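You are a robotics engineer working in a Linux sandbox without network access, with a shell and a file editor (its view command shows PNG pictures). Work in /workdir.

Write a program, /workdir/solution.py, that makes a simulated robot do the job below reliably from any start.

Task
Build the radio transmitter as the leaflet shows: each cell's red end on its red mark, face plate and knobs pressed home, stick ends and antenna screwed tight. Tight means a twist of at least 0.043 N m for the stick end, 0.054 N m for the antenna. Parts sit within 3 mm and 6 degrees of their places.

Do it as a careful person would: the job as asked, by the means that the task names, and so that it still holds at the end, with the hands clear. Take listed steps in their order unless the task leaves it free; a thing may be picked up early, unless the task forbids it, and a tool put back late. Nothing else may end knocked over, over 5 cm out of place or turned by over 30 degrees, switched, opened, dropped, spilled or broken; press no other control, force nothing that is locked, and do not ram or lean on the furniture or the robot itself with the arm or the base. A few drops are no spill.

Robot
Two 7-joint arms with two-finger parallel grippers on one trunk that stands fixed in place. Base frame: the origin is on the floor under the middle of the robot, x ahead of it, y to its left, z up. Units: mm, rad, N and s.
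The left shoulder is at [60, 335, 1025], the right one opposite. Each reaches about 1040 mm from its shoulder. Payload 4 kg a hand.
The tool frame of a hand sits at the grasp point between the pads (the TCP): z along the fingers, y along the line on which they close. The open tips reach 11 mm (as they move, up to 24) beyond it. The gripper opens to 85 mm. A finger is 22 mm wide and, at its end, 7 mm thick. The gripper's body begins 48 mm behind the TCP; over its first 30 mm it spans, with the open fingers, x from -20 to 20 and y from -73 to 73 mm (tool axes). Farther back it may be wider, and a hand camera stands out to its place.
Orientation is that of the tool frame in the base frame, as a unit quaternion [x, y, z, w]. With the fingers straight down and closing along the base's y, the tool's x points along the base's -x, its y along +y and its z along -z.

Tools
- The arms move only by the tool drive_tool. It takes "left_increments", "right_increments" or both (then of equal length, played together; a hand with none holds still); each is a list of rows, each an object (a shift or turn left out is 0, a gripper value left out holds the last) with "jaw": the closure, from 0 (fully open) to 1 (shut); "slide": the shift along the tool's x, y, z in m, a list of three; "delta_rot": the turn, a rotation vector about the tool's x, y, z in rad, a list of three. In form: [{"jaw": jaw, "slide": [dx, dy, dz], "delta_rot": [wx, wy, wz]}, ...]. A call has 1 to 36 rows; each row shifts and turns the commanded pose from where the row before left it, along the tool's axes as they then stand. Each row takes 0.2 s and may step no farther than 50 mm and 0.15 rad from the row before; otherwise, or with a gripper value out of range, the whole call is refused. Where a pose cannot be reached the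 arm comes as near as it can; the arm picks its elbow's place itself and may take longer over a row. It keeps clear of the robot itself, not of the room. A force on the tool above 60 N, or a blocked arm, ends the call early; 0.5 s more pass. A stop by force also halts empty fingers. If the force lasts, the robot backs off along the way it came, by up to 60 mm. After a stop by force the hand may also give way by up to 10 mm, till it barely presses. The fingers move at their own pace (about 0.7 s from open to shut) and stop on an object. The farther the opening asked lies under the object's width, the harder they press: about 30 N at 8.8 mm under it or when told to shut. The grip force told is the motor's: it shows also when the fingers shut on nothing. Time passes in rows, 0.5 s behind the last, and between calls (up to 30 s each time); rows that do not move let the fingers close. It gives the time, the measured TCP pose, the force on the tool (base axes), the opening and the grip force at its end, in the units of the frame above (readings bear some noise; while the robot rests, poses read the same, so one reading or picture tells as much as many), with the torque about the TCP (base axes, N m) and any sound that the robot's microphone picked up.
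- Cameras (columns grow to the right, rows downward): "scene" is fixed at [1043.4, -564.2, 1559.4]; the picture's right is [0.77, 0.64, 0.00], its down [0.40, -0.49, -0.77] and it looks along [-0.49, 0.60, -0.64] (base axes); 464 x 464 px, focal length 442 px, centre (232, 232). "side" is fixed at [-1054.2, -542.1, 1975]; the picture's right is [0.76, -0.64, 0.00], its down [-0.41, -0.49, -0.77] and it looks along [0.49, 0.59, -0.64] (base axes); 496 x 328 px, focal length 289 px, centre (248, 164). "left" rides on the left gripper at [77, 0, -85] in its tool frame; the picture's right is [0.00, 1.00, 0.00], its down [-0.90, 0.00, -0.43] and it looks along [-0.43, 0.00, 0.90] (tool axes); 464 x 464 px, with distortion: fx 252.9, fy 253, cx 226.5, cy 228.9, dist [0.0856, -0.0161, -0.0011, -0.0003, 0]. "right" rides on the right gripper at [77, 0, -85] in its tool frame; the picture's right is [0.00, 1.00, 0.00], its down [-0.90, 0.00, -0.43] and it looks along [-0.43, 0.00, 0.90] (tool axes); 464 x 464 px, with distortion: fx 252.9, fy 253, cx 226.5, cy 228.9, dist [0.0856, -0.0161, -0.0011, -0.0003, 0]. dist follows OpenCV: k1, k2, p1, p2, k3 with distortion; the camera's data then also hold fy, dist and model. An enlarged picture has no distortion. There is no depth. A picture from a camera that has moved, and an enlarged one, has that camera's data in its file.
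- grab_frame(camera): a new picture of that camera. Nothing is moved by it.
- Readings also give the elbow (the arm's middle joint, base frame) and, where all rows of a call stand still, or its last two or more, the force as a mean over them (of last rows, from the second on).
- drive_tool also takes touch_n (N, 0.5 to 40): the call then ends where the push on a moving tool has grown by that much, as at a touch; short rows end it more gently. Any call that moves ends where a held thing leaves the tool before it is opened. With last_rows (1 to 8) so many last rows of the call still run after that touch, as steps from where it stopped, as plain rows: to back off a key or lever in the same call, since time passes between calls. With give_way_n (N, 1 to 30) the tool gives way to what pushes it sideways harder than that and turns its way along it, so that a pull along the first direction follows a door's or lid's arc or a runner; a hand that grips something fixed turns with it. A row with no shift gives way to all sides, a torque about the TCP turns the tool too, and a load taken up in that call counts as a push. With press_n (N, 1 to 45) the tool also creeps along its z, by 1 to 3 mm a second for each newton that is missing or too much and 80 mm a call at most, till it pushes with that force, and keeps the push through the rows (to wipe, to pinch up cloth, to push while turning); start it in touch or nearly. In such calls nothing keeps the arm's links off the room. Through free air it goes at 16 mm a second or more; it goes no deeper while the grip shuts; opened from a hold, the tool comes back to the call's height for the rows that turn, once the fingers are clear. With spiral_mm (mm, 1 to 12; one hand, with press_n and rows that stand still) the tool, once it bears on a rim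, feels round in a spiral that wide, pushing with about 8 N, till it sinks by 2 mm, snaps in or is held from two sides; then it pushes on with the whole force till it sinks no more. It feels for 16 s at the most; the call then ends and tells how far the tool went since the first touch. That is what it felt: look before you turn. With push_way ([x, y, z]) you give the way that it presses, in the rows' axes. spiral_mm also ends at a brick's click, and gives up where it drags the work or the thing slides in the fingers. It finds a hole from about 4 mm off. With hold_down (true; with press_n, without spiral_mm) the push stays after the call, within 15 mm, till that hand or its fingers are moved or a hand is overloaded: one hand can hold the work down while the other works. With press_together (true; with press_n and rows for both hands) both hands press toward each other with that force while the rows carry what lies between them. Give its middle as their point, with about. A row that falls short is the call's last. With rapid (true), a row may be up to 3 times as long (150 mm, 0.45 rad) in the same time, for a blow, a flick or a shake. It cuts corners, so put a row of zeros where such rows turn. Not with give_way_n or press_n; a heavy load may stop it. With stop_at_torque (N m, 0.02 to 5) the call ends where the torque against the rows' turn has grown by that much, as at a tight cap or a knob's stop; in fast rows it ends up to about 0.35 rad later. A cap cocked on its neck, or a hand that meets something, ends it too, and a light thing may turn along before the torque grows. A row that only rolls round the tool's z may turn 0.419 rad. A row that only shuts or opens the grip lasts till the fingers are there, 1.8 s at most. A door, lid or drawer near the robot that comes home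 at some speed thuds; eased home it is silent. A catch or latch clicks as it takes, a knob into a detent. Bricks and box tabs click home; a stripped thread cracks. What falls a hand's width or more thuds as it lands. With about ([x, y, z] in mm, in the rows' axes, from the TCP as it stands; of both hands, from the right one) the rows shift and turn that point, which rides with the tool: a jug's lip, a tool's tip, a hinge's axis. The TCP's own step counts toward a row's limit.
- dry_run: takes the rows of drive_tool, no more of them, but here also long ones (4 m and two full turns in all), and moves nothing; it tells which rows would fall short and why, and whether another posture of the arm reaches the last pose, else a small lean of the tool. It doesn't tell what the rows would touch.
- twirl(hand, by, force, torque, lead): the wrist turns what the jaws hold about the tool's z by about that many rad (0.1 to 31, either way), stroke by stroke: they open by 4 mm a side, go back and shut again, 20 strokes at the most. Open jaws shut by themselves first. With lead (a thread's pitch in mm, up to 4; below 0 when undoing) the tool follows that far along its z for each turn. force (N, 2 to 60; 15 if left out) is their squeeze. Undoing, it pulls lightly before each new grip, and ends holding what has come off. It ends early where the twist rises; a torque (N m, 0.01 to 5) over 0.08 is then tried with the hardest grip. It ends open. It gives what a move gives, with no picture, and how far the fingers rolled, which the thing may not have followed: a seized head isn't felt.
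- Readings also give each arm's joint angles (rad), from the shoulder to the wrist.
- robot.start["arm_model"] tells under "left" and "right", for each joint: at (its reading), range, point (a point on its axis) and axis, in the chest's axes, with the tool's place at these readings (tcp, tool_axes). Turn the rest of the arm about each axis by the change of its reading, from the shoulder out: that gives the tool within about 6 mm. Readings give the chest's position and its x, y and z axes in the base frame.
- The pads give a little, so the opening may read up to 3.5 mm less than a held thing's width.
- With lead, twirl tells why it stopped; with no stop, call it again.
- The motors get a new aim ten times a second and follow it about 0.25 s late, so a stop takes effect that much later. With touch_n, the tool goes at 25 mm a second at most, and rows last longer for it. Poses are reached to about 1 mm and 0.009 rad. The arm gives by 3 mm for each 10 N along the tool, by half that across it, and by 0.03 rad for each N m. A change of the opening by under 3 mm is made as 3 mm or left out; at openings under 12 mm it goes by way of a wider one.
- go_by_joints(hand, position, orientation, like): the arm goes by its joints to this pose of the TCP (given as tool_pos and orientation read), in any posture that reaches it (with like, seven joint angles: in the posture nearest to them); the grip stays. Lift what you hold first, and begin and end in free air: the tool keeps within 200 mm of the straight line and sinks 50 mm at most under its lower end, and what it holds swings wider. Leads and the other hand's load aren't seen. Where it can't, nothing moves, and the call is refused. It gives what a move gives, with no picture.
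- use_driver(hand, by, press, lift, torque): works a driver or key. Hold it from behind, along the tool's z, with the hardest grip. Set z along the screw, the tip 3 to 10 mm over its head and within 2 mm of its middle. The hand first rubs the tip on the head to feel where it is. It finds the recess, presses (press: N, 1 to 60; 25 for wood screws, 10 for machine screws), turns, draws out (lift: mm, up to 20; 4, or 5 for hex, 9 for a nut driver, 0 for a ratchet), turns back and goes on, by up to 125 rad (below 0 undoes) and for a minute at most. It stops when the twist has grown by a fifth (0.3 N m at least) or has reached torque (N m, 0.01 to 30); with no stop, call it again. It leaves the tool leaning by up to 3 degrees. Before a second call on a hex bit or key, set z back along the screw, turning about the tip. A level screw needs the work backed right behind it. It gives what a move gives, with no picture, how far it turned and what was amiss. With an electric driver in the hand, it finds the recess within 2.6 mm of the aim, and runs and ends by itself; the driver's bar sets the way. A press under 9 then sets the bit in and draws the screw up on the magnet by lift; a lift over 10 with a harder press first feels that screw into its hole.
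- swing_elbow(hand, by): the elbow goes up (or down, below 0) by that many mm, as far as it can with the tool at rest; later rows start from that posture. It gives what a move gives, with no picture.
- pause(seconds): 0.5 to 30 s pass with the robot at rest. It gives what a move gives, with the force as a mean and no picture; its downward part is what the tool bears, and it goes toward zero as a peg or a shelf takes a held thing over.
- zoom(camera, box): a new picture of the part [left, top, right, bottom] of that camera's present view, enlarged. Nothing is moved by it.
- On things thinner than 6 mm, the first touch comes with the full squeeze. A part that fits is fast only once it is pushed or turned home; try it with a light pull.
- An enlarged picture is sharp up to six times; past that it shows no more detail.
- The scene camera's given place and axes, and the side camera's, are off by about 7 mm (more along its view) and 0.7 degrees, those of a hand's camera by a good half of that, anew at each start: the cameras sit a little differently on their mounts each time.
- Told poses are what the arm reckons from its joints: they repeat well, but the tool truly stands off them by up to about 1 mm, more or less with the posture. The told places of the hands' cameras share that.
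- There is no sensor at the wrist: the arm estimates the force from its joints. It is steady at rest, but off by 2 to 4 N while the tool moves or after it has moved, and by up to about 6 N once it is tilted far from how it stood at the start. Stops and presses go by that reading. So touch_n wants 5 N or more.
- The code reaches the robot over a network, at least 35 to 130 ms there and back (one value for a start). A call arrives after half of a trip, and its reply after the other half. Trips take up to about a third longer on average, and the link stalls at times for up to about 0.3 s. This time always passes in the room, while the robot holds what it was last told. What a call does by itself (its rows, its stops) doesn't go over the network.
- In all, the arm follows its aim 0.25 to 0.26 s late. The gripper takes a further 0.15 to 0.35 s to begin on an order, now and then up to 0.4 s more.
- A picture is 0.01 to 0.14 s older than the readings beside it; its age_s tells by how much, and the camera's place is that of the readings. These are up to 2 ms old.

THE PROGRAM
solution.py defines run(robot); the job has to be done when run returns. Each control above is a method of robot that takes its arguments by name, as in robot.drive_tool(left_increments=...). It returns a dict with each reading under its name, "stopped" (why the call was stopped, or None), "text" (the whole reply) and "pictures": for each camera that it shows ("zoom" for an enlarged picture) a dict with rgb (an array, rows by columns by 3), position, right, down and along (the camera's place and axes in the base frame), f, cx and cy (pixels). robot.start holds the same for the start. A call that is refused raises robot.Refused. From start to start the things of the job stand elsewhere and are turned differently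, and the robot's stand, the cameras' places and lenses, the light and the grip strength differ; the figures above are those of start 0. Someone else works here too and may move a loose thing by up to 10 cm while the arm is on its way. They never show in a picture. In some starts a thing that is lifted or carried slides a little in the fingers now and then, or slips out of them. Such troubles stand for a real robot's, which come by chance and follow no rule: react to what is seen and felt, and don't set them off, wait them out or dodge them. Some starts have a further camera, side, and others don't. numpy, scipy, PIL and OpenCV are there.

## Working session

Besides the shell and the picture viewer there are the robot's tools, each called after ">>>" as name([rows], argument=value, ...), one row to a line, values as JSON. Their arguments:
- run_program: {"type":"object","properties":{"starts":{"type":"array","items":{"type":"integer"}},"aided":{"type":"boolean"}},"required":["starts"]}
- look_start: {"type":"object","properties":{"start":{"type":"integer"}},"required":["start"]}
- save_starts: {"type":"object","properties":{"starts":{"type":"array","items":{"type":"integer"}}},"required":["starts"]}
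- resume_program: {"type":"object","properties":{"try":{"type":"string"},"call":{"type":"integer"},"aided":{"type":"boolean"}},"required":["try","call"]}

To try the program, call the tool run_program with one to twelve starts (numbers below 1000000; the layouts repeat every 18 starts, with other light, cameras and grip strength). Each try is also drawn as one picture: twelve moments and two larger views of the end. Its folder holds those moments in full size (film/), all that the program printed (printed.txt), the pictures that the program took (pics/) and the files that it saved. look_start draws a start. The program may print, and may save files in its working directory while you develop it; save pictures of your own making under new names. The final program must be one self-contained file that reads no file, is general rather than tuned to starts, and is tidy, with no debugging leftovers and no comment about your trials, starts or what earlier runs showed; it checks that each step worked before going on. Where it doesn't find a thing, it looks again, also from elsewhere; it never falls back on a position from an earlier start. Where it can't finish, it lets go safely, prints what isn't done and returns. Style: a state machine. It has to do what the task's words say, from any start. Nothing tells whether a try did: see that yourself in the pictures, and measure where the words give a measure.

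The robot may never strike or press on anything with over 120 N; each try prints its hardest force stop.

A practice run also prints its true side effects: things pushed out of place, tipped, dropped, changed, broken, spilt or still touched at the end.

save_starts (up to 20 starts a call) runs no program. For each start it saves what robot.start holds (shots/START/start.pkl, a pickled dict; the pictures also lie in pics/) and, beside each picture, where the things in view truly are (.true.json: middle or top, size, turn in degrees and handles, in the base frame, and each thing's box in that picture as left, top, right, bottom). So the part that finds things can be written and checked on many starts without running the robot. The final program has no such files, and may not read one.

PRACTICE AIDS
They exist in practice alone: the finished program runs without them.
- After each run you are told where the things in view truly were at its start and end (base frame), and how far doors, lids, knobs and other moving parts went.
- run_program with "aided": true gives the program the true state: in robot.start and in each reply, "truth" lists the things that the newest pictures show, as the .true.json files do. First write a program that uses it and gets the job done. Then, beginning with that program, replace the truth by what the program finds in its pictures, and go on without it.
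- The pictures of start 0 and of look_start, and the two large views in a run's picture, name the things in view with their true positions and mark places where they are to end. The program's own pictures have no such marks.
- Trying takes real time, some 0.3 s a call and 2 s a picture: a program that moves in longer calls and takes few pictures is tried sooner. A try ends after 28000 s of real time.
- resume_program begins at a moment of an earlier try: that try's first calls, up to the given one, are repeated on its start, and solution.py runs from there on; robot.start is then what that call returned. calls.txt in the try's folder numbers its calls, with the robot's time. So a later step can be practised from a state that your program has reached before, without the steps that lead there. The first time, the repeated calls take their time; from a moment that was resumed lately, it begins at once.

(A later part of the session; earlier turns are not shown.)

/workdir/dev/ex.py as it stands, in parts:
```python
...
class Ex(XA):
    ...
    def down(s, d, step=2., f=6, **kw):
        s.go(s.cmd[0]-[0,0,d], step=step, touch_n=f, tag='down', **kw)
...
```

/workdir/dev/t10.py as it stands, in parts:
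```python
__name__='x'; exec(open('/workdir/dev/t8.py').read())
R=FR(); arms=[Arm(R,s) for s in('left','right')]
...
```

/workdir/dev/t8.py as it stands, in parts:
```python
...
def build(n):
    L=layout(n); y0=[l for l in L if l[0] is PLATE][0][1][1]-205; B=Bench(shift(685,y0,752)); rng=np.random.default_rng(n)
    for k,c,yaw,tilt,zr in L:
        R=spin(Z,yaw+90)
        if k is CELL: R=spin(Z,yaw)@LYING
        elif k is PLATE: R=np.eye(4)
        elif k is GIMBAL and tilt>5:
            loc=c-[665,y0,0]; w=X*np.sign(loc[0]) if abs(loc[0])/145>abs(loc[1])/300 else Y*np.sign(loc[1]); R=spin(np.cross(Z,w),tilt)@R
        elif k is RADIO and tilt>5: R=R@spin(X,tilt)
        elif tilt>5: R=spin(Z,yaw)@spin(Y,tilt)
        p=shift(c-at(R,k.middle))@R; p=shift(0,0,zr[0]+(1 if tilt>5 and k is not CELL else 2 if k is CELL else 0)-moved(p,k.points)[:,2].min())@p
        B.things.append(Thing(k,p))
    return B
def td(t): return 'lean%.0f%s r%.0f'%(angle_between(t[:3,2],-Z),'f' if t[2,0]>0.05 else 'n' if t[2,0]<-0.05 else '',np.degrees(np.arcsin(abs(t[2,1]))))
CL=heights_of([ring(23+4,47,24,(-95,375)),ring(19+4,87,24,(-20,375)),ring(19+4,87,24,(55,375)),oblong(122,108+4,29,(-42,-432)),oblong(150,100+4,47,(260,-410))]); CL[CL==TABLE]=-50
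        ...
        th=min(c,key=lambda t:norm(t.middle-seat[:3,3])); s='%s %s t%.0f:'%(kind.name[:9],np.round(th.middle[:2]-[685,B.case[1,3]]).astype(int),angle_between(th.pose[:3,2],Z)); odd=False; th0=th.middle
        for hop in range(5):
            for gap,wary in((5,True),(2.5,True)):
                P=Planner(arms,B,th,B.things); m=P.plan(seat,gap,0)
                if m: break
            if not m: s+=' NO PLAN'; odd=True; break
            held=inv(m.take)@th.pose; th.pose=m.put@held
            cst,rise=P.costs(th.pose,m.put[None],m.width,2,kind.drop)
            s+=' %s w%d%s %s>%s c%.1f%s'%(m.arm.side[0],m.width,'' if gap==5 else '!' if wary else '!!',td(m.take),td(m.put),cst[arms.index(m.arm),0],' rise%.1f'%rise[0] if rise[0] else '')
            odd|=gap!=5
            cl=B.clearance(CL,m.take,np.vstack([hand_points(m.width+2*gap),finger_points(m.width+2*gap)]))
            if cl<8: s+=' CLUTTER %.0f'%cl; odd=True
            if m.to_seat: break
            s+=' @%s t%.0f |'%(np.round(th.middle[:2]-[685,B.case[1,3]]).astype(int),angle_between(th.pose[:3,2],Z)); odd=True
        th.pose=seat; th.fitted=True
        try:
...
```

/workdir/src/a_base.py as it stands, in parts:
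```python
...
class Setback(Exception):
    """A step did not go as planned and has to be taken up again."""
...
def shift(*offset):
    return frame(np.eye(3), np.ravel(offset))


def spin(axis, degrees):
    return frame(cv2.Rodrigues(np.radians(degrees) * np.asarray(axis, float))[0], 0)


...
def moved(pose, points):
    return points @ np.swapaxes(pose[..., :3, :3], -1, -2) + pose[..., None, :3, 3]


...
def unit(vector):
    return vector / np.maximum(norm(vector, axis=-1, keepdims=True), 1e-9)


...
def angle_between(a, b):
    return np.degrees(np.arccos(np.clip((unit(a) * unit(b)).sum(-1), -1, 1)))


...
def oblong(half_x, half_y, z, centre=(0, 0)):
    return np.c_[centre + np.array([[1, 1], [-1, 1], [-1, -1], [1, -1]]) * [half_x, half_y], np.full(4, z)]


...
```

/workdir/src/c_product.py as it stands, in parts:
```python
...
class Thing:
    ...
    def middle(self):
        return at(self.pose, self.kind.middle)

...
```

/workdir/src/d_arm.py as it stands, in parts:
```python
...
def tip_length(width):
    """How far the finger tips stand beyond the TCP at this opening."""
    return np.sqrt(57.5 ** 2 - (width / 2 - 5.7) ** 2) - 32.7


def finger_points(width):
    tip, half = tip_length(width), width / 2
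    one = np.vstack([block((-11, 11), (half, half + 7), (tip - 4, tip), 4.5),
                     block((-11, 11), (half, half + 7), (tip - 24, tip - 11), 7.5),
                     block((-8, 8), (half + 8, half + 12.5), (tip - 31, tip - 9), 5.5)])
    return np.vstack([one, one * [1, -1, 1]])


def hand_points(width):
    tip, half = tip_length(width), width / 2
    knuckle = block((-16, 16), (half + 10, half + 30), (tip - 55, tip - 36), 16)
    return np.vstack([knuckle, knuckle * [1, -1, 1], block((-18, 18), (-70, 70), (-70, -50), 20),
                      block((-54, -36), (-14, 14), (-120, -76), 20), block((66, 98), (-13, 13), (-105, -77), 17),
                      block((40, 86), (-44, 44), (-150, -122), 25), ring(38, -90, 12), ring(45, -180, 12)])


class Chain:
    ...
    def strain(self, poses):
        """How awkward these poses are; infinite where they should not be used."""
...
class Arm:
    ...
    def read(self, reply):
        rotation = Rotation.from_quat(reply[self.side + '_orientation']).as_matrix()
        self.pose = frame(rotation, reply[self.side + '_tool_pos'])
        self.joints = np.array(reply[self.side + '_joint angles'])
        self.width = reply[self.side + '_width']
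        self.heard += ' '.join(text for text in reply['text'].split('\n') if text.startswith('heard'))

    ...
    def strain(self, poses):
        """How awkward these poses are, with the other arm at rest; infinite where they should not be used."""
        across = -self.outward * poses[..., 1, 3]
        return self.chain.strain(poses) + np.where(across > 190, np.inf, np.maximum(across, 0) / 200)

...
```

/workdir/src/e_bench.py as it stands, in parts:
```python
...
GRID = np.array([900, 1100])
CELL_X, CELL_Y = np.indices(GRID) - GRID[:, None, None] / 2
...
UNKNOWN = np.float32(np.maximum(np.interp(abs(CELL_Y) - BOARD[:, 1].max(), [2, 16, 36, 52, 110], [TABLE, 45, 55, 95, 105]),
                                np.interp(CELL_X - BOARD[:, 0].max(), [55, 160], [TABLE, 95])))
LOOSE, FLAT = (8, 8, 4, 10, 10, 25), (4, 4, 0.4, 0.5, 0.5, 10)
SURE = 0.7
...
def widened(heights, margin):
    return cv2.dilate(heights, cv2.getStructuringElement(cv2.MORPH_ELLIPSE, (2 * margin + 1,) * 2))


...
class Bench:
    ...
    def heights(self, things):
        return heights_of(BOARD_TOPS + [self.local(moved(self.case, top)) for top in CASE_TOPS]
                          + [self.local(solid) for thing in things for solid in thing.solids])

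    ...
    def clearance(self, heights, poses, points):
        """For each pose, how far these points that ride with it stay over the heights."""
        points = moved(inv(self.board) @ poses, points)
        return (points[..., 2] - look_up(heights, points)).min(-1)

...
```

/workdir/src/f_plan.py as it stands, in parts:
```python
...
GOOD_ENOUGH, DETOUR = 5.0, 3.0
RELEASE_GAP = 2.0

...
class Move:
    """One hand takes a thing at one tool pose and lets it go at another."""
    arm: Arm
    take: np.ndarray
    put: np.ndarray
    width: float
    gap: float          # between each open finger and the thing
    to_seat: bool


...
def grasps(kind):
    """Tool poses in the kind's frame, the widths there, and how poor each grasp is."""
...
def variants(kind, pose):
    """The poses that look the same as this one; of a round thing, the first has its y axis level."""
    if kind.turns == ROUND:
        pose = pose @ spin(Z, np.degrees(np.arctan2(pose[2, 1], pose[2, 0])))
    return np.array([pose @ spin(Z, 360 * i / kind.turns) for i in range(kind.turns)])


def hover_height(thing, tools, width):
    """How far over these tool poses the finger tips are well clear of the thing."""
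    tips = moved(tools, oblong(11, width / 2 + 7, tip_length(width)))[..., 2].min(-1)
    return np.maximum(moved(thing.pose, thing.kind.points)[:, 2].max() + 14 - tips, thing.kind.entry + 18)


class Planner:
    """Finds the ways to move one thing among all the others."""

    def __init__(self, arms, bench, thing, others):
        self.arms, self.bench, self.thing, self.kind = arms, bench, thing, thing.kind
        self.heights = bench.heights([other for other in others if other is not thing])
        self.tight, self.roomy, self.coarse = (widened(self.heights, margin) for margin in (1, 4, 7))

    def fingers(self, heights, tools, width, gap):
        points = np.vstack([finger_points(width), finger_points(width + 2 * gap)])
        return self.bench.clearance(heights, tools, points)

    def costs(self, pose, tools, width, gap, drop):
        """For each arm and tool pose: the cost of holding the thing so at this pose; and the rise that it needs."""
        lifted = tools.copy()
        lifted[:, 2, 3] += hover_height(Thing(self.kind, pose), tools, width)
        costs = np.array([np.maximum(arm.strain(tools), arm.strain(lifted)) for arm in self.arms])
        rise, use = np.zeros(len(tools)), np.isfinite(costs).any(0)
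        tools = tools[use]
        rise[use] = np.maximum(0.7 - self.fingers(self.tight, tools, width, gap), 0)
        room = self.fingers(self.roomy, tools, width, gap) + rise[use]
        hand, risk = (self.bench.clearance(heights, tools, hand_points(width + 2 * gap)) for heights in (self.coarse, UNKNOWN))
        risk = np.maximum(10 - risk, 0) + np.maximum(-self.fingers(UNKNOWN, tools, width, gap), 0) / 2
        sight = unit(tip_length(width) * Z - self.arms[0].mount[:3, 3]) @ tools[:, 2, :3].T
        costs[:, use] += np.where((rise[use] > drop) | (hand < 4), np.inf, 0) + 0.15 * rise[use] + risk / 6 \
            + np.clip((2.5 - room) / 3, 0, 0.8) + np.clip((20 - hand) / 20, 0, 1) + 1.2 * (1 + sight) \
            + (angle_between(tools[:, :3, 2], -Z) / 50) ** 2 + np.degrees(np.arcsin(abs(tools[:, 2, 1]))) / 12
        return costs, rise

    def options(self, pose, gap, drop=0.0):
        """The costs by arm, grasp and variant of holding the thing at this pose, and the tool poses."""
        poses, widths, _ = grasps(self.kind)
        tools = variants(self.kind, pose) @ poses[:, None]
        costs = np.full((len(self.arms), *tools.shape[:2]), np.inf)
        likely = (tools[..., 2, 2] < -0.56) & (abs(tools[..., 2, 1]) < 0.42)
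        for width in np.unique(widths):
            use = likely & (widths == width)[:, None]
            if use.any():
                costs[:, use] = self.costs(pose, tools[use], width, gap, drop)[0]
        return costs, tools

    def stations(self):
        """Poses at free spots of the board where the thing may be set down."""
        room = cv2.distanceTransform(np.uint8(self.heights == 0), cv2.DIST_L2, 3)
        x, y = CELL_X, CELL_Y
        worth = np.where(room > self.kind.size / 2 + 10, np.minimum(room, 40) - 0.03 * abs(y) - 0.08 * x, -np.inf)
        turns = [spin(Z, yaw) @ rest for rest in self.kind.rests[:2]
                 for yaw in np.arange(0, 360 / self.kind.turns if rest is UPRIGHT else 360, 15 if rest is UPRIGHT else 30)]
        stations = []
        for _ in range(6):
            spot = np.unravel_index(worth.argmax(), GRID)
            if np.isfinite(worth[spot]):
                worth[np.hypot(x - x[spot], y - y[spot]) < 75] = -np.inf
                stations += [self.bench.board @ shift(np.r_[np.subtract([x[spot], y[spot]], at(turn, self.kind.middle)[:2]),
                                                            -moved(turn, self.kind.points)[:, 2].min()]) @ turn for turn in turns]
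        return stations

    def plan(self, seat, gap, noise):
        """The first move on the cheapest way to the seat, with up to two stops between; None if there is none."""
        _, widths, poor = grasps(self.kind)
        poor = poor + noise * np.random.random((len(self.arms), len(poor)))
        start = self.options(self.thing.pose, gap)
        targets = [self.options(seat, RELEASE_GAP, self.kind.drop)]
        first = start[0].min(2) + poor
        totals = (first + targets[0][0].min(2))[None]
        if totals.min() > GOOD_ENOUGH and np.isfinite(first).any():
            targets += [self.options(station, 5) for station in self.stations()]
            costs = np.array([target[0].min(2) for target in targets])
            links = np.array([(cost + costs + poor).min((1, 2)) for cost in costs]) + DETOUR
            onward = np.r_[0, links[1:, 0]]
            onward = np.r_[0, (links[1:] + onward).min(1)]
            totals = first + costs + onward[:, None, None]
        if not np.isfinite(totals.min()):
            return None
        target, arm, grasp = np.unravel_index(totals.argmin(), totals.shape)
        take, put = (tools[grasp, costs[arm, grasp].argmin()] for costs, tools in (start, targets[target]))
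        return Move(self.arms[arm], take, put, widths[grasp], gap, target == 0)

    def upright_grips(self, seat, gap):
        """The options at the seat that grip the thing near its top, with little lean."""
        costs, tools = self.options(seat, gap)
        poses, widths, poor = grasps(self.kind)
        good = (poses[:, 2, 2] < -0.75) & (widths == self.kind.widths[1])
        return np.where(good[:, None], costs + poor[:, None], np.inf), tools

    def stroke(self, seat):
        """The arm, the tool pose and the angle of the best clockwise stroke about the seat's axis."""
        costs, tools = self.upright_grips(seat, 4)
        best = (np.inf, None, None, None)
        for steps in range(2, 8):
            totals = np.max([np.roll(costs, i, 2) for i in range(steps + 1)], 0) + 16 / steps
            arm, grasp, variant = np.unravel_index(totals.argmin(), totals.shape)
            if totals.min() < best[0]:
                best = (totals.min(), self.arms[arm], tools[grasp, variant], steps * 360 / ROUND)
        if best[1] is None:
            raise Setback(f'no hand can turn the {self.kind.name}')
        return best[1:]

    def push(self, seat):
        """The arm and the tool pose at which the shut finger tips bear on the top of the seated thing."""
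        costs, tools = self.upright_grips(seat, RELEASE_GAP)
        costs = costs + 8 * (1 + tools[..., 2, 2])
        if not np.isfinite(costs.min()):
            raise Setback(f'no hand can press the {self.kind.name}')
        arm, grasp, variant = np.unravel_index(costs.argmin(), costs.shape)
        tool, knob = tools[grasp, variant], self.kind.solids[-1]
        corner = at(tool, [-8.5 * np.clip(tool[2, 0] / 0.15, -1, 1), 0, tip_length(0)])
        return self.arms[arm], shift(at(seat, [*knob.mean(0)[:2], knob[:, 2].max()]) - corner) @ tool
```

```bash
cd /workdir; python - <<'EOF'
s=open('src/f_plan.py').read()
a=s.index("def hover_height"); 
s=s[:a]+'''class Planner:
    """Finds the ways to move one thing among the others."""

    def __init__(self, arms, bench, thing, ignored=None):
        self.arms, self.bench, self.thing, self.kind = arms, bench, thing, thing.kind
        self.heights = bench.heights([other for other in bench.things if other not in (thing, ignored)])
        self.tight, self.roomy, self.coarse = (widened(self.heights, margin) for margin in (1, 4, 7))

    def fingers(self, heights, tools, width, gap):
        return self.bench.clearance(heights, tools, np.vstack([finger_points(width), finger_points(width + 2 * gap)]))

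    def hover(self, pose, tools, width):
        """The tool poses raised till the finger tips are well clear of the thing at this pose."""
        tips = moved(tools, oblong(11, width / 2 + 7, tip_length(width)))[..., 2].min(-1)
        risk = -self.bench.clearance(UNKNOWN, tools, hand_points(width + 10))
        lifted = tools.copy()
        lifted[..., 2, 3] += np.maximum(moved(pose, self.kind.points)[:, 2].max() + 14 - tips,
                                        np.maximum(risk, self.kind.entry + 18))
        return lifted

    def costs(self, pose, tools, width, gap, drop):
        """For each arm and tool pose: the cost of holding the thing so at this pose; and the rise that it needs."""
        costs = np.array([arm.strain(tools) for arm in self.arms])
        rise, use = np.zeros(len(tools)), np.isfinite(costs).any(0)
        tools = tools[use]
        lifted = self.hover(pose, tools, width)
        costs[:, use] = np.maximum(costs[:, use], [arm.strain(lifted) for arm in self.arms])
        rise[use] = np.maximum(0.7 - self.fingers(self.tight, tools, width, gap), 0)
        room = self.fingers(self.roomy, tools, width, gap) + rise[use]
        hand, risk = (self.bench.clearance(heights, tools, hand_points(width + 2 * gap)) for heights in (self.coarse, UNKNOWN))
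        sight = unit(tip_length(width) * Z - self.arms[0].mount[:3, 3]) @ tools[:, 2, :3].T
        costs[:, use] += np.where((rise[use] > drop) | (hand < 4), np.inf, 0) + 0.15 * rise[use] \\
            + np.clip((2.5 - room) / 3, 0, 0.8) + np.clip((20 - hand) / 20, 0, 1) + np.maximum(10 - risk, 0) / 6 \\
            + 1.2 * (1 + sight) + (angle_between(tools[:, :3, 2], -Z) / 50) ** 2 + 5 * abs(tools[:, 2, 1])
        return costs, rise

    def options(self, pose, gap, drop=0.0):
        """The costs by arm, grasp and variant of holding the thing at this pose, and the tool poses."""
        poses, widths, _ = grasps(self.kind)
        tools = variants(self.kind, pose) @ poses[:, None]
        costs = np.full((len(self.arms), *tools.shape[:2]), np.inf)
        likely = (tools[..., 2, 2] < -0.56) & (abs(tools[..., 2, 1]) < 0.42)
        for width in np.unique(widths):
            use = likely & (widths == width)[:, None]
            if use.any():
                costs[:, use] = self.costs(pose, tools[use], width, gap, drop)[0]
        return costs, tools

    def stations(self):
        """Poses at free spots of the board where the thing may be set down."""
        kind, stations = self.kind, []
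        room = cv2.distanceTransform(np.uint8(self.heights == 0), cv2.DIST_L2, 3)
        worth = np.where(room > min(kind.size / 2, 25) + 10, np.minimum(room, 40) - 0.03 * abs(CELL_Y) - 0.08 * CELL_X, -np.inf)
        rests = [*kind.rests[:2], *[FLIPPED] * (kind.turns == ROUND and kind.mark is not None)]
        turns = [spin(Z, yaw) @ rest for rest in rests
                 for yaw in (np.arange(0, 360 / kind.turns, 15) if abs(rest[2, 2]) > 0.5 else range(0, 360, 30))]
        for _ in range(0 if kind is PLATE else 6):
            cell = np.unravel_index(worth.argmax(), GRID)
            if np.isfinite(worth[cell]):
                spot = np.array([CELL_X[cell], CELL_Y[cell], 0])
                worth[np.hypot(CELL_X - spot[0], CELL_Y - spot[1]) < 75] = -np.inf
                for turn in turns:
                    foot = np.r_[at(turn, kind.middle)[:2], moved(turn, kind.points)[:, 2].min()]
                    if self.bench.clearance(self.roomy, self.bench.board @ shift(spot - foot) @ turn, kind.points) > -1:
                        stations.append(self.bench.board @ shift(spot - foot) @ turn)
        return stations

    def takes(self, gap, failures):
        """The options where the thing lies; tool poses like those that have failed cost more."""
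        costs, tools = self.options(self.thing.pose, gap)
        for failure in failures:
            likeness = np.einsum('...ij,ij', tools[..., :3, :3], failure[:3, :3]) - 3
            costs += 2.5 * np.exp(6 * likeness - norm(tools[..., :3, 3] - failure[:3, 3], axis=-1) / 25)
        return costs + grasps(self.kind)[2][:, None], tools

    def cheapest(self, start, targets, onward, gap):
        totals = start[0].min(2) + np.array([costs.min(2) for costs, _ in targets]) + np.reshape(onward, (-1, 1, 1))
        target, arm, grasp = np.unravel_index(totals.argmin(), totals.shape)
        take, put = (tools[grasp, costs[arm, grasp].argmin()] for costs, tools in (start, targets[target]))
        return Move(self.thing, self.arms[arm], take, put, grasps(self.kind)[1][grasp], gap, totals.min(), onward[target] == 0)

    def to_seat(self, seat, gap, failures):
        """The first move on the cheapest way to the seat, with up to two stops between."""
        start, targets = self.takes(gap, failures), [self.options(seat, RELEASE_GAP, self.kind.drop)]
        move = self.cheapest(start, targets, [0], gap)
        if move.cost < GOOD_ENOUGH or not np.isfinite(start[0]).any():
            return move
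        targets += [self.options(station, WIDE_GAP) for station in self.stations()]
        costs = np.array([costs.min(2) for costs, _ in targets])
        links = np.array([(cost + costs + grasps(self.kind)[2]).min((1, 2)) for cost in costs]) + DETOUR
        onward = np.r_[0, links[1:, 0]]
        return self.cheapest(start, targets, np.r_[0, (links[1:] + onward).min(1)], gap)

    def away_from(self, point, gap, failures):
        """A move that takes the thing well away from the point, without changing the way that it rests."""
        stations = self.stations() + [self.thing.pose]
        onward = [np.inf if norm(pose[:2, 3] - point[:2]) < 140 else DETOUR + abs(pose[2, 2] - self.thing.pose[2, 2])
                  for pose in stations]
        return self.cheapest(self.takes(gap, failures), [self.options(pose, WIDE_GAP) for pose in stations], onward, gap)

'''+s[s.index("    def upright_grips"):]
s=s.replace("RELEASE_GAP = 2.0","WIDE_GAP, NARROW_GAP, RELEASE_GAP = 5.0, 2.5, 2.0")
s=s.replace('''    arm: Arm
    take''','''    thing: Thing
    arm: Arm
    take''').replace("    to_seat: bool","    cost: float         # infinite if it can't be made\n    to_seat: bool")
s+='''

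def next_move(arms, bench, thing, seat, failures):
    """The move that brings the thing nearer to its seat, or else one that takes a neighbour out of its way."""
    planner = Planner(arms, bench, thing)
    for gap in (WIDE_GAP, NARROW_GAP):
        move = planner.to_seat(seat, gap, failures)
        if np.isfinite(move.cost):
            return move
    neighbours = [other for other in bench.things if not other.fitted and other is not thing
                  and norm(other.middle - thing.middle) < 135]
    for other in sorted(neighbours, key=lambda other: norm(other.middle - thing.middle)):
        if np.isfinite(Planner(arms, bench, thing, other).to_seat(seat, NARROW_GAP, failures).cost):
            for gap in (WIDE_GAP, NARROW_GAP):
                move = Planner(arms, bench, other).away_from(thing.middle, gap, failures)
                if np.isfinite(move.cost):
                    return move
    raise Setback(f'there is no way to take hold of the {thing.kind.name}')
'''
open('src/f_plan.py','w').write(s)
s=open('src/e_bench.py').read()
s=s.replace("(4, 4, 0.4, 0.5, 0.5, 10)","(4, 4, 0.15, 0.2, 0.2, 10)")
open('src/e_bench.py','w').write(s)
s=open('dev/t8.py').read()
a=s.index("        for hop in range(5):"); b=s.index("        th.pose=seat; th.fitted=True")
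s=s[:a]+'''        for hop in range(5):
            try: m=next_move(arms,B,th,seat,[])
            except Setback: s+=' NO PLAN'; odd=True; break
            t=m.thing; t.pose=m.put@inv(m.take)@t.pose; gap=m.gap
            s+=' %s%s w%d%s %s>%s c%.1f'%('' if t is th else '!'+t.kind.name,m.arm.side[0],m.width,'' if gap==5 else '!',td(m.take),td(m.put),m.cost)
            odd|=gap!=5
            cl=B.clearance(CL,m.take,np.vstack([hand_points(m.width+2*gap),finger_points(m.width+2*gap)]))
            if cl<8: s+=' CLUTTER %.0f'%cl; odd=True
            if m.to_seat: break
            s+=' @%s t%.0f |'%(np.round(t.middle[:2]-[685,B.case[1,3]]).astype(int),angle_between(t.pose[:3,2],Z)); odd=True
        P=Planner(arms,B,th)
'''+s[b:]
s=s.replace("zr[0]+(1 if tilt>5 and k is not CELL else 2 if k is CELL else 0)","(zr[0]+1 if k is GIMBAL and tilt>5 else 740 if zr[0]<746 else 752)")
open('dev/t8.py','w').write(s)
EOF
(python dev/t8.py 0,1,2,3,4,5,6,7,8 > /tmp/a.txt & python dev/t8.py 9,10,11,12,13,14,15,16,17 > /tmp/b.txt; wait); cat /tmp/a.txt /tmp/b.txt | sed 's/lean//g; s/ r0//g; s/stroke/S/; s/stick //' | grep -v '^   [0-9]\|^   gim .* t1' | cut -c1-220
```

```text
== 0 -5.0
== 1 45.0
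== 2 45.0
   end [ 116 -185] t87: r w15 16f>16f c8.2 @[-124 -127] t87 | r w15 48f>39n c3.2 S r 26f 105
== 3 45.0
== 4 45.0
   end [ 148 -204] t87: r w15 29f>29f c8.1 @[-124 -127] t87 | r w15 48f>39n c3.2 S r 26f 105
== 5 45.0
   gim [ 121 -223] t0: !antennar w14 13f>13f c3.3 @[-124 -127] t0 | r w42 26f>26f c2.9
   trim knob [-115  310] t0: l w16 26f>26f c15.2 CLUTTER -6 push r 13f
== 6 45.0
== 7 45.0
   radio mod [ 154 -200] t90: r w40 26f>26f c12.2 @[-124 -127] t90 | r w40 51f>39n c7.3
== 8 45.0
   end [ 117 -203] t87: r w15 54f>54f c10.8 @[-124 -127] t87 | r w15 36n>51f c3.4 S r 26f 105
== 9 45.0
== 10 45.0
   gim [  96 -185] t0: l w42 39f>39f c7.9 @[-124  168] t0 | l w42 26f>26f c1.8
   end [171 -74] t87: r w15 29f>29f c9.3 @[-124 -127] t87 | l w15 48f>39n c3.6 S l 13f 105
   missing trim knob
== 11 45.0
== 12 -55.0
   end [ 137 -136] t180: r w15 26f>26f c16.1 @[-133    0] t180 | l w15 51f>42n c11.1 @[-124  127] t87 | l w15 36n>51f c3.4 S r 26f 105
== 13 -5.0
== 14 -5.0
   end [ 121 -169] t85: r w15 31f>29f c7.7 @[ -49 -137] t87 | r w15 48f>39n c3.2 S r 13f 105
== 15 45.0
== 16 45.0
== 17 95.0
```

```bash
cd /workdir && ls -la src dev && wc -l src/* && cat src/a_base.py src/b_view.py
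```

```text
dev:
total 164
drwxr-xr-x 3 agent agent  4096 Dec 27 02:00 .
drwxr-xr-x 9 agent agent  4096 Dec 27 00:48 ..
drwxr-xr-x 2 agent agent  4096 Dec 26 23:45 __pycache__
-rw-r--r-- 1 agent agent  6158 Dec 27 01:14 ba1.py
-rw-r--r-- 1 agent agent  4419 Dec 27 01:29 ba2.py
-rw-r--r-- 1 agent agent  3193 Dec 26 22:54 base.py
-rw-r--r-- 1 agent agent  3723 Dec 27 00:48 collect.py
-rw-r--r-- 1 agent agent  6011 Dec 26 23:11 dv.py
-rw-r--r-- 1 agent agent  2407 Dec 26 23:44 ex.py
-rw-r--r-- 1 agent agent  1994 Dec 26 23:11 geo1.py
-rw-r--r-- 1 agent agent  2177 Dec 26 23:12 geo2.py
-rw-r--r-- 1 agent agent  3596 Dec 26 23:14 geo3.py
-rw-r--r-- 1 agent agent  1765 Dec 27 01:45 h.py
-rw-r--r-- 1 agent agent  2788 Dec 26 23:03 kin.py
-rw-r--r-- 1 agent agent   484 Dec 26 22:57 mont.py
-rw-r--r-- 1 agent agent   808 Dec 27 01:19 p1.pkl
-rw-r--r-- 1 agent agent  3716 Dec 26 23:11 p_case.pkl
-rw-r--r-- 1 agent agent  4275 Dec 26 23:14 p_case2.pkl
-rw-r--r-- 1 agent agent 23696 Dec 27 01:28 poses.pkl
-rw-r--r-- 1 agent agent   819 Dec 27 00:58 sheet.py
-rw-r--r-- 1 agent agent   593 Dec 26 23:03 t1.py
-rw-r--r-- 1 agent agent  1034 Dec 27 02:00 t10.py
-rw-r--r-- 1 agent agent   951 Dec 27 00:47 t2.py
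-rw-r--r-- 1 agent agent   384 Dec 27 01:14 t3.py
-rw-r--r-- 1 agent agent  1651 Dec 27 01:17 t4.py
-rw-r--r-- 1 agent agent  1627 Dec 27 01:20 t5.py
-rw-r--r-- 1 agent agent  1607 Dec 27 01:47 t6.py
-rw-r--r-- 1 agent agent  1253 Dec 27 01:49 t7.py
-rw-r--r-- 1 agent agent  3355 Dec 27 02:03 t8.py
-rw-r--r-- 1 agent agent   654 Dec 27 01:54 t9.py
-rw-r--r-- 1 agent agent  4733 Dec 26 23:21 xarm.py

src:
total 76
drwxr-xr-x 2 agent agent  4096 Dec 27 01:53 .
drwxr-xr-x 9 agent agent  4096 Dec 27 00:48 ..
-rw-r--r-- 1 agent agent  3374 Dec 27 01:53 a_base.py
-rw-r--r-- 1 agent agent 13096 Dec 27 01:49 b_view.py
-rw-r--r-- 1 agent agent  8532 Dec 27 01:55 c_product.py
-rw-r--r-- 1 agent agent 10264 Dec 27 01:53 d_arm.py
-rw-r--r-- 1 agent agent  8941 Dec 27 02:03 e_bench.py
-rw-r--r-- 1 agent agent 11405 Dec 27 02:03 f_plan.py
  114 src/a_base.py
  252 src/b_view.py
  161 src/c_product.py
  191 src/d_arm.py
  164 src/e_bench.py
  200 src/f_plan.py
 1082 total
"""Builds the radio transmitter with a two-armed robot.

Lengths are in mm. A pose is a 4x4 matrix. The frame of a part has its origin in the middle of the
face that is lowest once it is fitted (a cell: its minus end), with z pointing into the part.
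"""
from dataclasses import dataclass
from enum import Enum, auto
from functools import cache
from itertools import product

import cv2
import numpy as np
from numpy.linalg import inv, norm
from scipy.ndimage import gaussian_filter1d, map_coordinates
from scipy.spatial.transform import Rotation

X, Y, Z = np.eye(3)


class Setback(Exception):
    """A step did not go as planned and has to be taken up again."""


# ---------------------------------------------------------------- geometry

def frame(rotation, position):
    pose = np.eye(4)
    pose[:3, :3], pose[:3, 3] = rotation, position
    return pose


def shift(*offset):
    return frame(np.eye(3), np.ravel(offset))


def spin(axis, degrees):
    return frame(cv2.Rodrigues(np.radians(degrees) * np.asarray(axis, float))[0], 0)


def nudge(vector):
    """The pose of a shift (mm) followed by a rotation vector (degrees)."""
    return frame(spin(vector[3:], 1)[:3, :3], vector[:3])


def about(point, motion):
    return shift(point) @ motion @ shift(-np.asarray(point, float))


def moved(pose, points):
    return points @ np.swapaxes(pose[..., :3, :3], -1, -2) + pose[..., None, :3, 3]


def at(pose, point):
    return pose[..., :3, :3] @ np.asarray(point, float) + pose[..., :3, 3]


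def unit(vector):
    return vector / np.maximum(norm(vector, axis=-1, keepdims=True), 1e-9)


def turn_of(pose):
    return Rotation.from_matrix(pose[:3, :3]).as_rotvec()


def angle_between(a, b):
    return np.degrees(np.arccos(np.clip((unit(a) * unit(b)).sum(-1), -1, 1)))


def swing(a, b):
    """The shortest rotation that takes the direction a to b."""
    axis = np.cross(a, b)
    return spin(unit(axis if norm(axis) > 1e-6 else np.cross(a, [0.6, 0.8, 0.01])), angle_between(a, b))


def blend(a, b, share):
    step = inv(a) @ b
    return a @ nudge(share * np.r_[step[:3, 3], np.degrees(turn_of(step))])


def line(a, b, stride=40.0, turn=0.13):
    """Poses from a (left out) to b, at most a stride and a turn (rad) apart."""
    step = inv(a) @ b
    count = int(np.ceil(max(norm(step[:3, 3]) / stride, norm(turn_of(step)) / turn, 1)))
    return [blend(a, b, (i + 1) / count) for i in range(count)]


def wrapped(angle):
    return (angle + np.pi) % (2 * np.pi) - np.pi


def block(x, y, z, spacing):
    """Points on the skin of a box that is given by its three ranges."""
    axes = [np.linspace(low, high, int(np.ceil(abs(high - low) / spacing)) + 1) for low, high in (x, y, z)]
    points = np.array(list(product(*axes)))
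    return points[np.isclose(points[:, :, None], [x, y, z]).any((1, 2))]


def corners(x, y, z):
    return np.array(list(product(x, y, z)), float)


def oblong(half_x, half_y, z, centre=(0, 0)):
    return np.c_[centre + np.array([[1, 1], [-1, 1], [-1, -1], [1, -1]]) * [half_x, half_y], np.full(4, z)]


def ring(radius, z, count=24, centre=(0, 0)):
    angles = np.arange(count) * 2 * np.pi / count
    return np.c_[centre[0] + radius * np.cos(angles), centre[1] + radius * np.sin(angles), np.full(count, z)]


def lathe(*profile, centre=(0, 0)):
    return np.vstack([ring(radius, z, 36, centre) for radius, z in profile])


# ---------------------------------------------------------------- pictures

PIXELS = 464
VIEW_SLACK = 0.35  # how far the told places of two pictures may disagree
WOOD = np.array([1.265, 1.0, 0.72])
# weights of red, green and blue; an edge of the shade 'either' may rise or fall
SHADES = {'pale': (0, 0, 1), 'cool': (-1, 0.75, 0), 'dark': (-1, 0, 0), 'either': (0.6, 0.4, 0)}
# hue and its tolerance (degrees), least saturation
COLOURS = {'red': (-2, 17, 0.36), 'orange': (17, 8, 0.5), 'yellow': (47, 13, 0.6), 'green': (125, 40, 0.25),
           'teal': (183, 32, 0.2), 'blue': (227, 25, 0.33)}


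def camera_pose(picture):
    u, _, vt = np.linalg.svd(np.c_[picture['right'], picture['down'], picture['along']])
    return frame(u @ vt, picture['position'])


def ramp(values, middle, half):
    return np.clip(0.5 + (values - middle) / (2 * half), 0, 1)


class View:
    """A picture of a hand's camera."""

    def __init__(self, arm, picture):
        self.arm, self.width = arm, arm.width
        self.tool = camera_pose(picture) @ inv(arm.told_mount)
        self.rgb = picture['rgb'].astype(np.float32)
        self.f, self.centre = picture['f'], np.array([picture['cx'], picture['cy']]) - 0.5
        self.maps, self.hands = {}, {}

    @property
    def camera(self):
        return self.tool @ self.arm.mount

    def pixels(self, local):
        return self.f * local[..., :2] / np.maximum(local[..., 2:], 1) + self.centre

    def project(self, points):
        return self.pixels(moved(inv(self.camera), points))

    def ground(self, pixel, height):
        """The point at this height that the pixel shows."""
        ray, eye = self.camera[:3, :3] @ np.r_[(pixel - self.centre) / self.f, 1], self.camera[:3, 3]
        return eye + ray * (height - eye[2]) / ray[2]

    def map(self, name):
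        """How much each pixel looks like this: a shade, a colour, or black."""
        if name not in self.maps:
            rgb = cv2.GaussianBlur(self.rgb, (0, 0), 0.7) * self.arm.balance
            if name in SHADES:
                self.maps[name] = rgb @ np.float32(SHADES[name])
            elif name == 'black':
                self.maps[name] = ramp(-rgb.max(2), -0.5, 0.15)
            else:
                hue, saturation, value = cv2.split(cv2.cvtColor(rgb.astype(np.float32), cv2.COLOR_RGB2HSV))
                middle, spread, least = COLOURS[name]
                self.maps[name] = ramp(value, 0.2, 0.08) * ramp(saturation, least, 0.12) \
                    * ramp(-abs((hue - middle + 180) % 360 - 180), -spread, 0.4 * spread)
        return self.maps[name]

    def read(self, image, pixels):
        return map_coordinates(image, [pixels[..., 1], pixels[..., 0]], order=1, cval=np.nan)

    def stencil(self, solids, margin=0):
        """The pixels that these convex solids (in the camera's frame) cover."""
        mask = np.zeros((PIXELS, PIXELS), np.uint8)
        for solid in solids:
            hull = cv2.convexHull(np.clip(self.pixels(solid) * 8, -3e4, 3e4).astype(np.int32))
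            cv2.fillConvexPoly(mask, hull, 1, shift=3)
        return cv2.dilate(mask, np.ones((2 * margin + 1,) * 2, np.uint8)).astype(np.float32)

    def hand(self, held=False):
        """The pixels that the hand hides; of a held thing, the fingers' inner faces hide nothing."""
        if held not in self.hands:
            tip, half = tip_length(self.width) - 3.5, self.width / 2
            solids = [corners((10 if held else -11, 11), (half, half + 7), (tip - 35, tip)),
                      corners((-8, 8), (half + 7, half + 13), (tip - 40, tip - 8)),
                      corners((-18, 18), (half + 1, half + 16), (-70, tip - 44))]
            solids += [solid * [1, -1, 1] for solid in solids] + [corners((-36, 36), (-45, 45), (-95, -64))]
            self.hands[held] = self.stencil([moved(inv(self.arm.mount), solid) for solid in solids], 2)
        return self.hands[held]

    def shows(self, local, held=False):
        """Whether these points (in the camera's frame) are in the picture and not behind the hand."""
        return self.read(self.hand(held), self.pixels(local)) < 0.5

    def edges(self, name, pixels, normals, reach):
        """Where the map drops most along each normal, and whether that is a clear edge."""
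        steps = np.arange(-int(reach) - 4, int(reach) + 5)
        across = pixels[:, None] + steps[:, None] * normals[:, None]
        profiles = [self.read(self.map(look), across) for look in (('either', 'pale') if name == 'either' else (name,))]
        drops = np.nan_to_num(-gaussian_filter1d(profiles, 1.0, axis=2, order=1))
        drops = norm(drops, axis=0) if name == 'either' else drops[0]
        peaks = (drops[:, 1:-1] >= drops[:, :-2]) & (drops[:, 1:-1] >= drops[:, 2:]) & (abs(steps[1:-1]) <= reach)
        scores = peaks * drops[:, 1:-1] * np.exp(-(steps[1:-1] / reach) ** 2)
        best, rows = scores.argmax(1) + 1, np.arange(len(pixels))
        before, peak, after = (drops[rows, best + i] for i in (-1, 0, 1))
        offsets = steps[best] + 0.5 * (before - after) / np.minimum(before - 2 * peak + after, -1e-6)
        clear = (scores.max(1) > 0) & (peak > (0.015 if name in SHADES else 0.06))
        return pixels + offsets[:, None] * normals, clear


# ---------------------------------------------------------------- fitting models to pictures

@dataclass
class Outline:
    """A convex solid, or a flat patch that faces one way, and the map that is high inside of it."""
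    points: np.ndarray
    look: str
    facing: np.ndarray = None
    keep: object = lambda points: np.ones(len(points), bool)
    rough: float = 0.2


def stations(loop, count):
    """Evenly spaced places along a closed loop: the side that each lies on, and how far along it."""
    arc = np.r_[0, np.cumsum(norm(np.roll(loop, -1, 0) - loop, axis=1))]
    places = np.interp((np.arange(count) + 0.5) * arc[-1] / count, arc, np.arange(len(arc)))
    return places.astype(int), places[:, None] % 1


def trace(view, outlines, to_camera, shows):
    """Points along the outlines where the view shows them, with their outward normals in the picture.

    A solid hides the outlines that are listed before it, and the solids of its own look.
    """
    eye, traces = inv(to_camera)[:3, 3], []
    masks = [None if o.facing is not None or len(outlines) == 1 else view.stencil([moved(to_camera, o.points)], 1)
             for o in outlines]
    for i, outline in enumerate(outlines):
        if outline.facing is not None and unit(eye - outline.points.mean(0)) @ outline.facing < 0.3:
            continue
        pixels = view.pixels(moved(to_camera, outline.points))
        order = cv2.convexHull(pixels.astype(np.float32), returnPoints=False)[:, 0]
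        sides, shares = stations(pixels[order], int(np.clip(np.ptp(pixels, axis=0).sum() / 3, 16, 80)))
        first, second = order[sides], np.roll(order, -1)[sides]
        points = outline.points[first] * (1 - shares) + outline.points[second] * shares
        normals = unit(pixels[second] - pixels[first]) @ [[0, -1], [1, 0]]
        pixels = view.pixels(moved(to_camera, points))
        shown = shows(view, moved(to_camera, points)) & outline.keep(points)
        for j, mask in enumerate(masks):
            if mask is not None and j != i and (j > i or (outlines[j].look == outline.look and masks[i] is not None)):
                shown &= view.read(mask, pixels) < 0.5
        if shown.any():
            traces.append((outline, points[shown], pixels[shown], normals[shown]))
    return traces


def align(sights, spread, reaches):
    """Finds the parameters that lay the outlines on the pictures' edges.

    A sight is a view, its outlines, a function from the parameters to their pose before the camera,
    and a test of what is in sight. The parameters are expected within their spread of zero.
    Gives the parameters, and the share of the outlines that lies on an edge.
    """
    x, spread = np.zeros(len(spread)), np.maximum(spread, 1e-4)
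    for reach in reaches:
        found = []
        for view, outlines, place, shows in sights:
            traces = trace(view, outlines, place(x), shows)
            if not traces:
                continue
            points, normals = (np.vstack([t[i] for t in traces]) for i in (1, 3))
            scale = view.f / max(moved(place(x), points)[:, 2].mean(), 30)
            edges = [(*view.edges(outline.look, pixels, ways, max(reach * scale, 2)),
                      np.full(len(pixels), max(outline.rough, 0.4 / scale))) for outline, _, pixels, ways in traces]
            found.append((view, place, points, normals / scale, *map(np.concatenate, zip(*edges))))
        if sum(len(f[2]) for f in found) < 12:
            return x, 0.0

        def misses(y):
            return np.concatenate([((view.pixels(moved(place(y), points)) - edges) * normals).sum(1)
                                   for view, place, points, normals, edges, _, _ in found])

        clear, noise = (np.concatenate([f[i] for f in found]) for i in (5, 6))
        miss = misses(x)
        slopes = np.stack([(misses(x + 0.01 * e) - miss) / 0.01 for e in np.eye(len(x))], 1)
        step = np.zeros(len(x))
        for _ in range(5):
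            weights = 0.25 * clear / noise ** 2 / (1 + ((miss + slopes @ step) / np.maximum(reach / 4, noise)) ** 2)
            step = -np.linalg.solve(slopes.T * weights @ slopes + np.diag(spread ** -2.0),
                                    slopes.T * weights @ miss + x / spread ** 2)
        x = x + step
    return x, np.mean(clear & (abs(miss + slopes @ step) < 2.5 * noise))


def fit(views, outlines, pose, spread, reaches=(3, 2, 1, 0.7), axes=np.eye(4), shows=View.shows):
    """The pose near the given one that the views show, and how well it fits (0 to 1).

    The spread is that of the shifts along and the turns (degrees) about the axes, at the model's middle.
    """
    pivot = frame(axes[:3, :3], at(pose, np.vstack([o.points for o in outlines]).mean(0)))
    rest = inv(pivot) @ pose

    def placer(i, base):
        return lambda x: shift(*x[6 + 2 * i:8 + 2 * i], 0) @ base @ nudge(x[:6]) @ rest

    sights = [(view, outlines, placer(i, inv(view.camera) @ pivot), shows) for i, view in enumerate(views)]
    x, support = align(sights, [*spread] + [VIEW_SLACK * (len(views) > 1)] * 2 * len(views), reaches)
    return pivot @ nudge(x[:6]) @ rest, support


def agreement(view, patches, to_camera, blur):
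    """For many poses of flat patches before the camera: how well each follows the picture's edges."""
    scores = np.zeros(len(to_camera))
    blur = max(blur * view.f / np.median(to_camera[:, 2, 3]), 1)
    for patch in patches:
        slope = np.dstack(np.gradient(cv2.GaussianBlur(view.map(patch.look), (0, 0), blur))[::-1]) * blur
        slope = np.pad(slope / (norm(slope, axis=2, keepdims=True) + 0.03), ((1, 1), (1, 1), (0, 0)))
        sides, shares = stations(patch.points, 16)
        alongs = (np.roll(patch.points, -1, 0) - patch.points)[sides]
        points = patch.points[sides] + shares * alongs
        for point, along in zip(points[patch.keep(points)], alongs[patch.keep(points)]):
            here, ahead = view.pixels(at(to_camera, point)), view.pixels(at(to_camera, point + unit(along)))
            column, row = np.clip(here + 1.5, 0, PIXELS + 1).astype(int).T
            score = (slope[row, column] * (unit(ahead - here) @ [[0, -1], [1, 0]])).sum(1)
            scores += abs(score) if patch.look == 'either' else score
    return scores


def scatter(pose, xs, ys, zs, turns):
    """The pose, shifted along the base's axes and turned about the vertical in every combination."""
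    poses = np.repeat([about(pose[:3, 3], spin(Z, turn)) @ pose for turn in turns], len(xs) * len(ys) * len(zs), 0)
    poses[:, :3, 3] += np.tile(corners(xs, ys, zs), (len(turns), 1))
    return poses




def search(view, patches, base):
    """Where in the whole view pale and dark patches stand, level and on this height: a score and a pose."""
    def band(image):
        return cv2.GaussianBlur(image, (0, 0), 1) - cv2.GaussianBlur(image, (0, 0), 3)

    height = patches[0].points[0, 2]
    ticks = np.arange(-400, 401, 2.0)
    ground = view.ground(view.centre, base + height) + np.dstack(np.meshgrid(ticks, ticks, 0))
    pixels = view.project(ground)
    image = np.tanh(band(np.nan_to_num(view.read(view.map('pale'), pixels), nan=0.6)) / 0.04)
    image = np.float32(image * (view.read(view.hand(), pixels) < 0.5))
    best = (-np.inf, None)
    for yaw in range(0, 360, 4):
        template = np.full((121, 121), patches[0].look == 'dark', np.float32)
        for patch in patches:
            cells = (moved(spin(Z, yaw), patch.points)[:, :2] / 2 + 60) * 8
            cv2.fillConvexPoly(template, cells.astype(np.int32), float(patch.look == 'pale'), shift=3)
        template = band(template)
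        _, score, _, (column, row) = cv2.minMaxLoc(cv2.matchTemplate(image, template / abs(template).sum(), cv2.TM_CCORR))
        if score > best[0]:
            best = (score, shift(ground[row + 60, column + 60] - height * Z) @ spin(Z, yaw))
    return best
```

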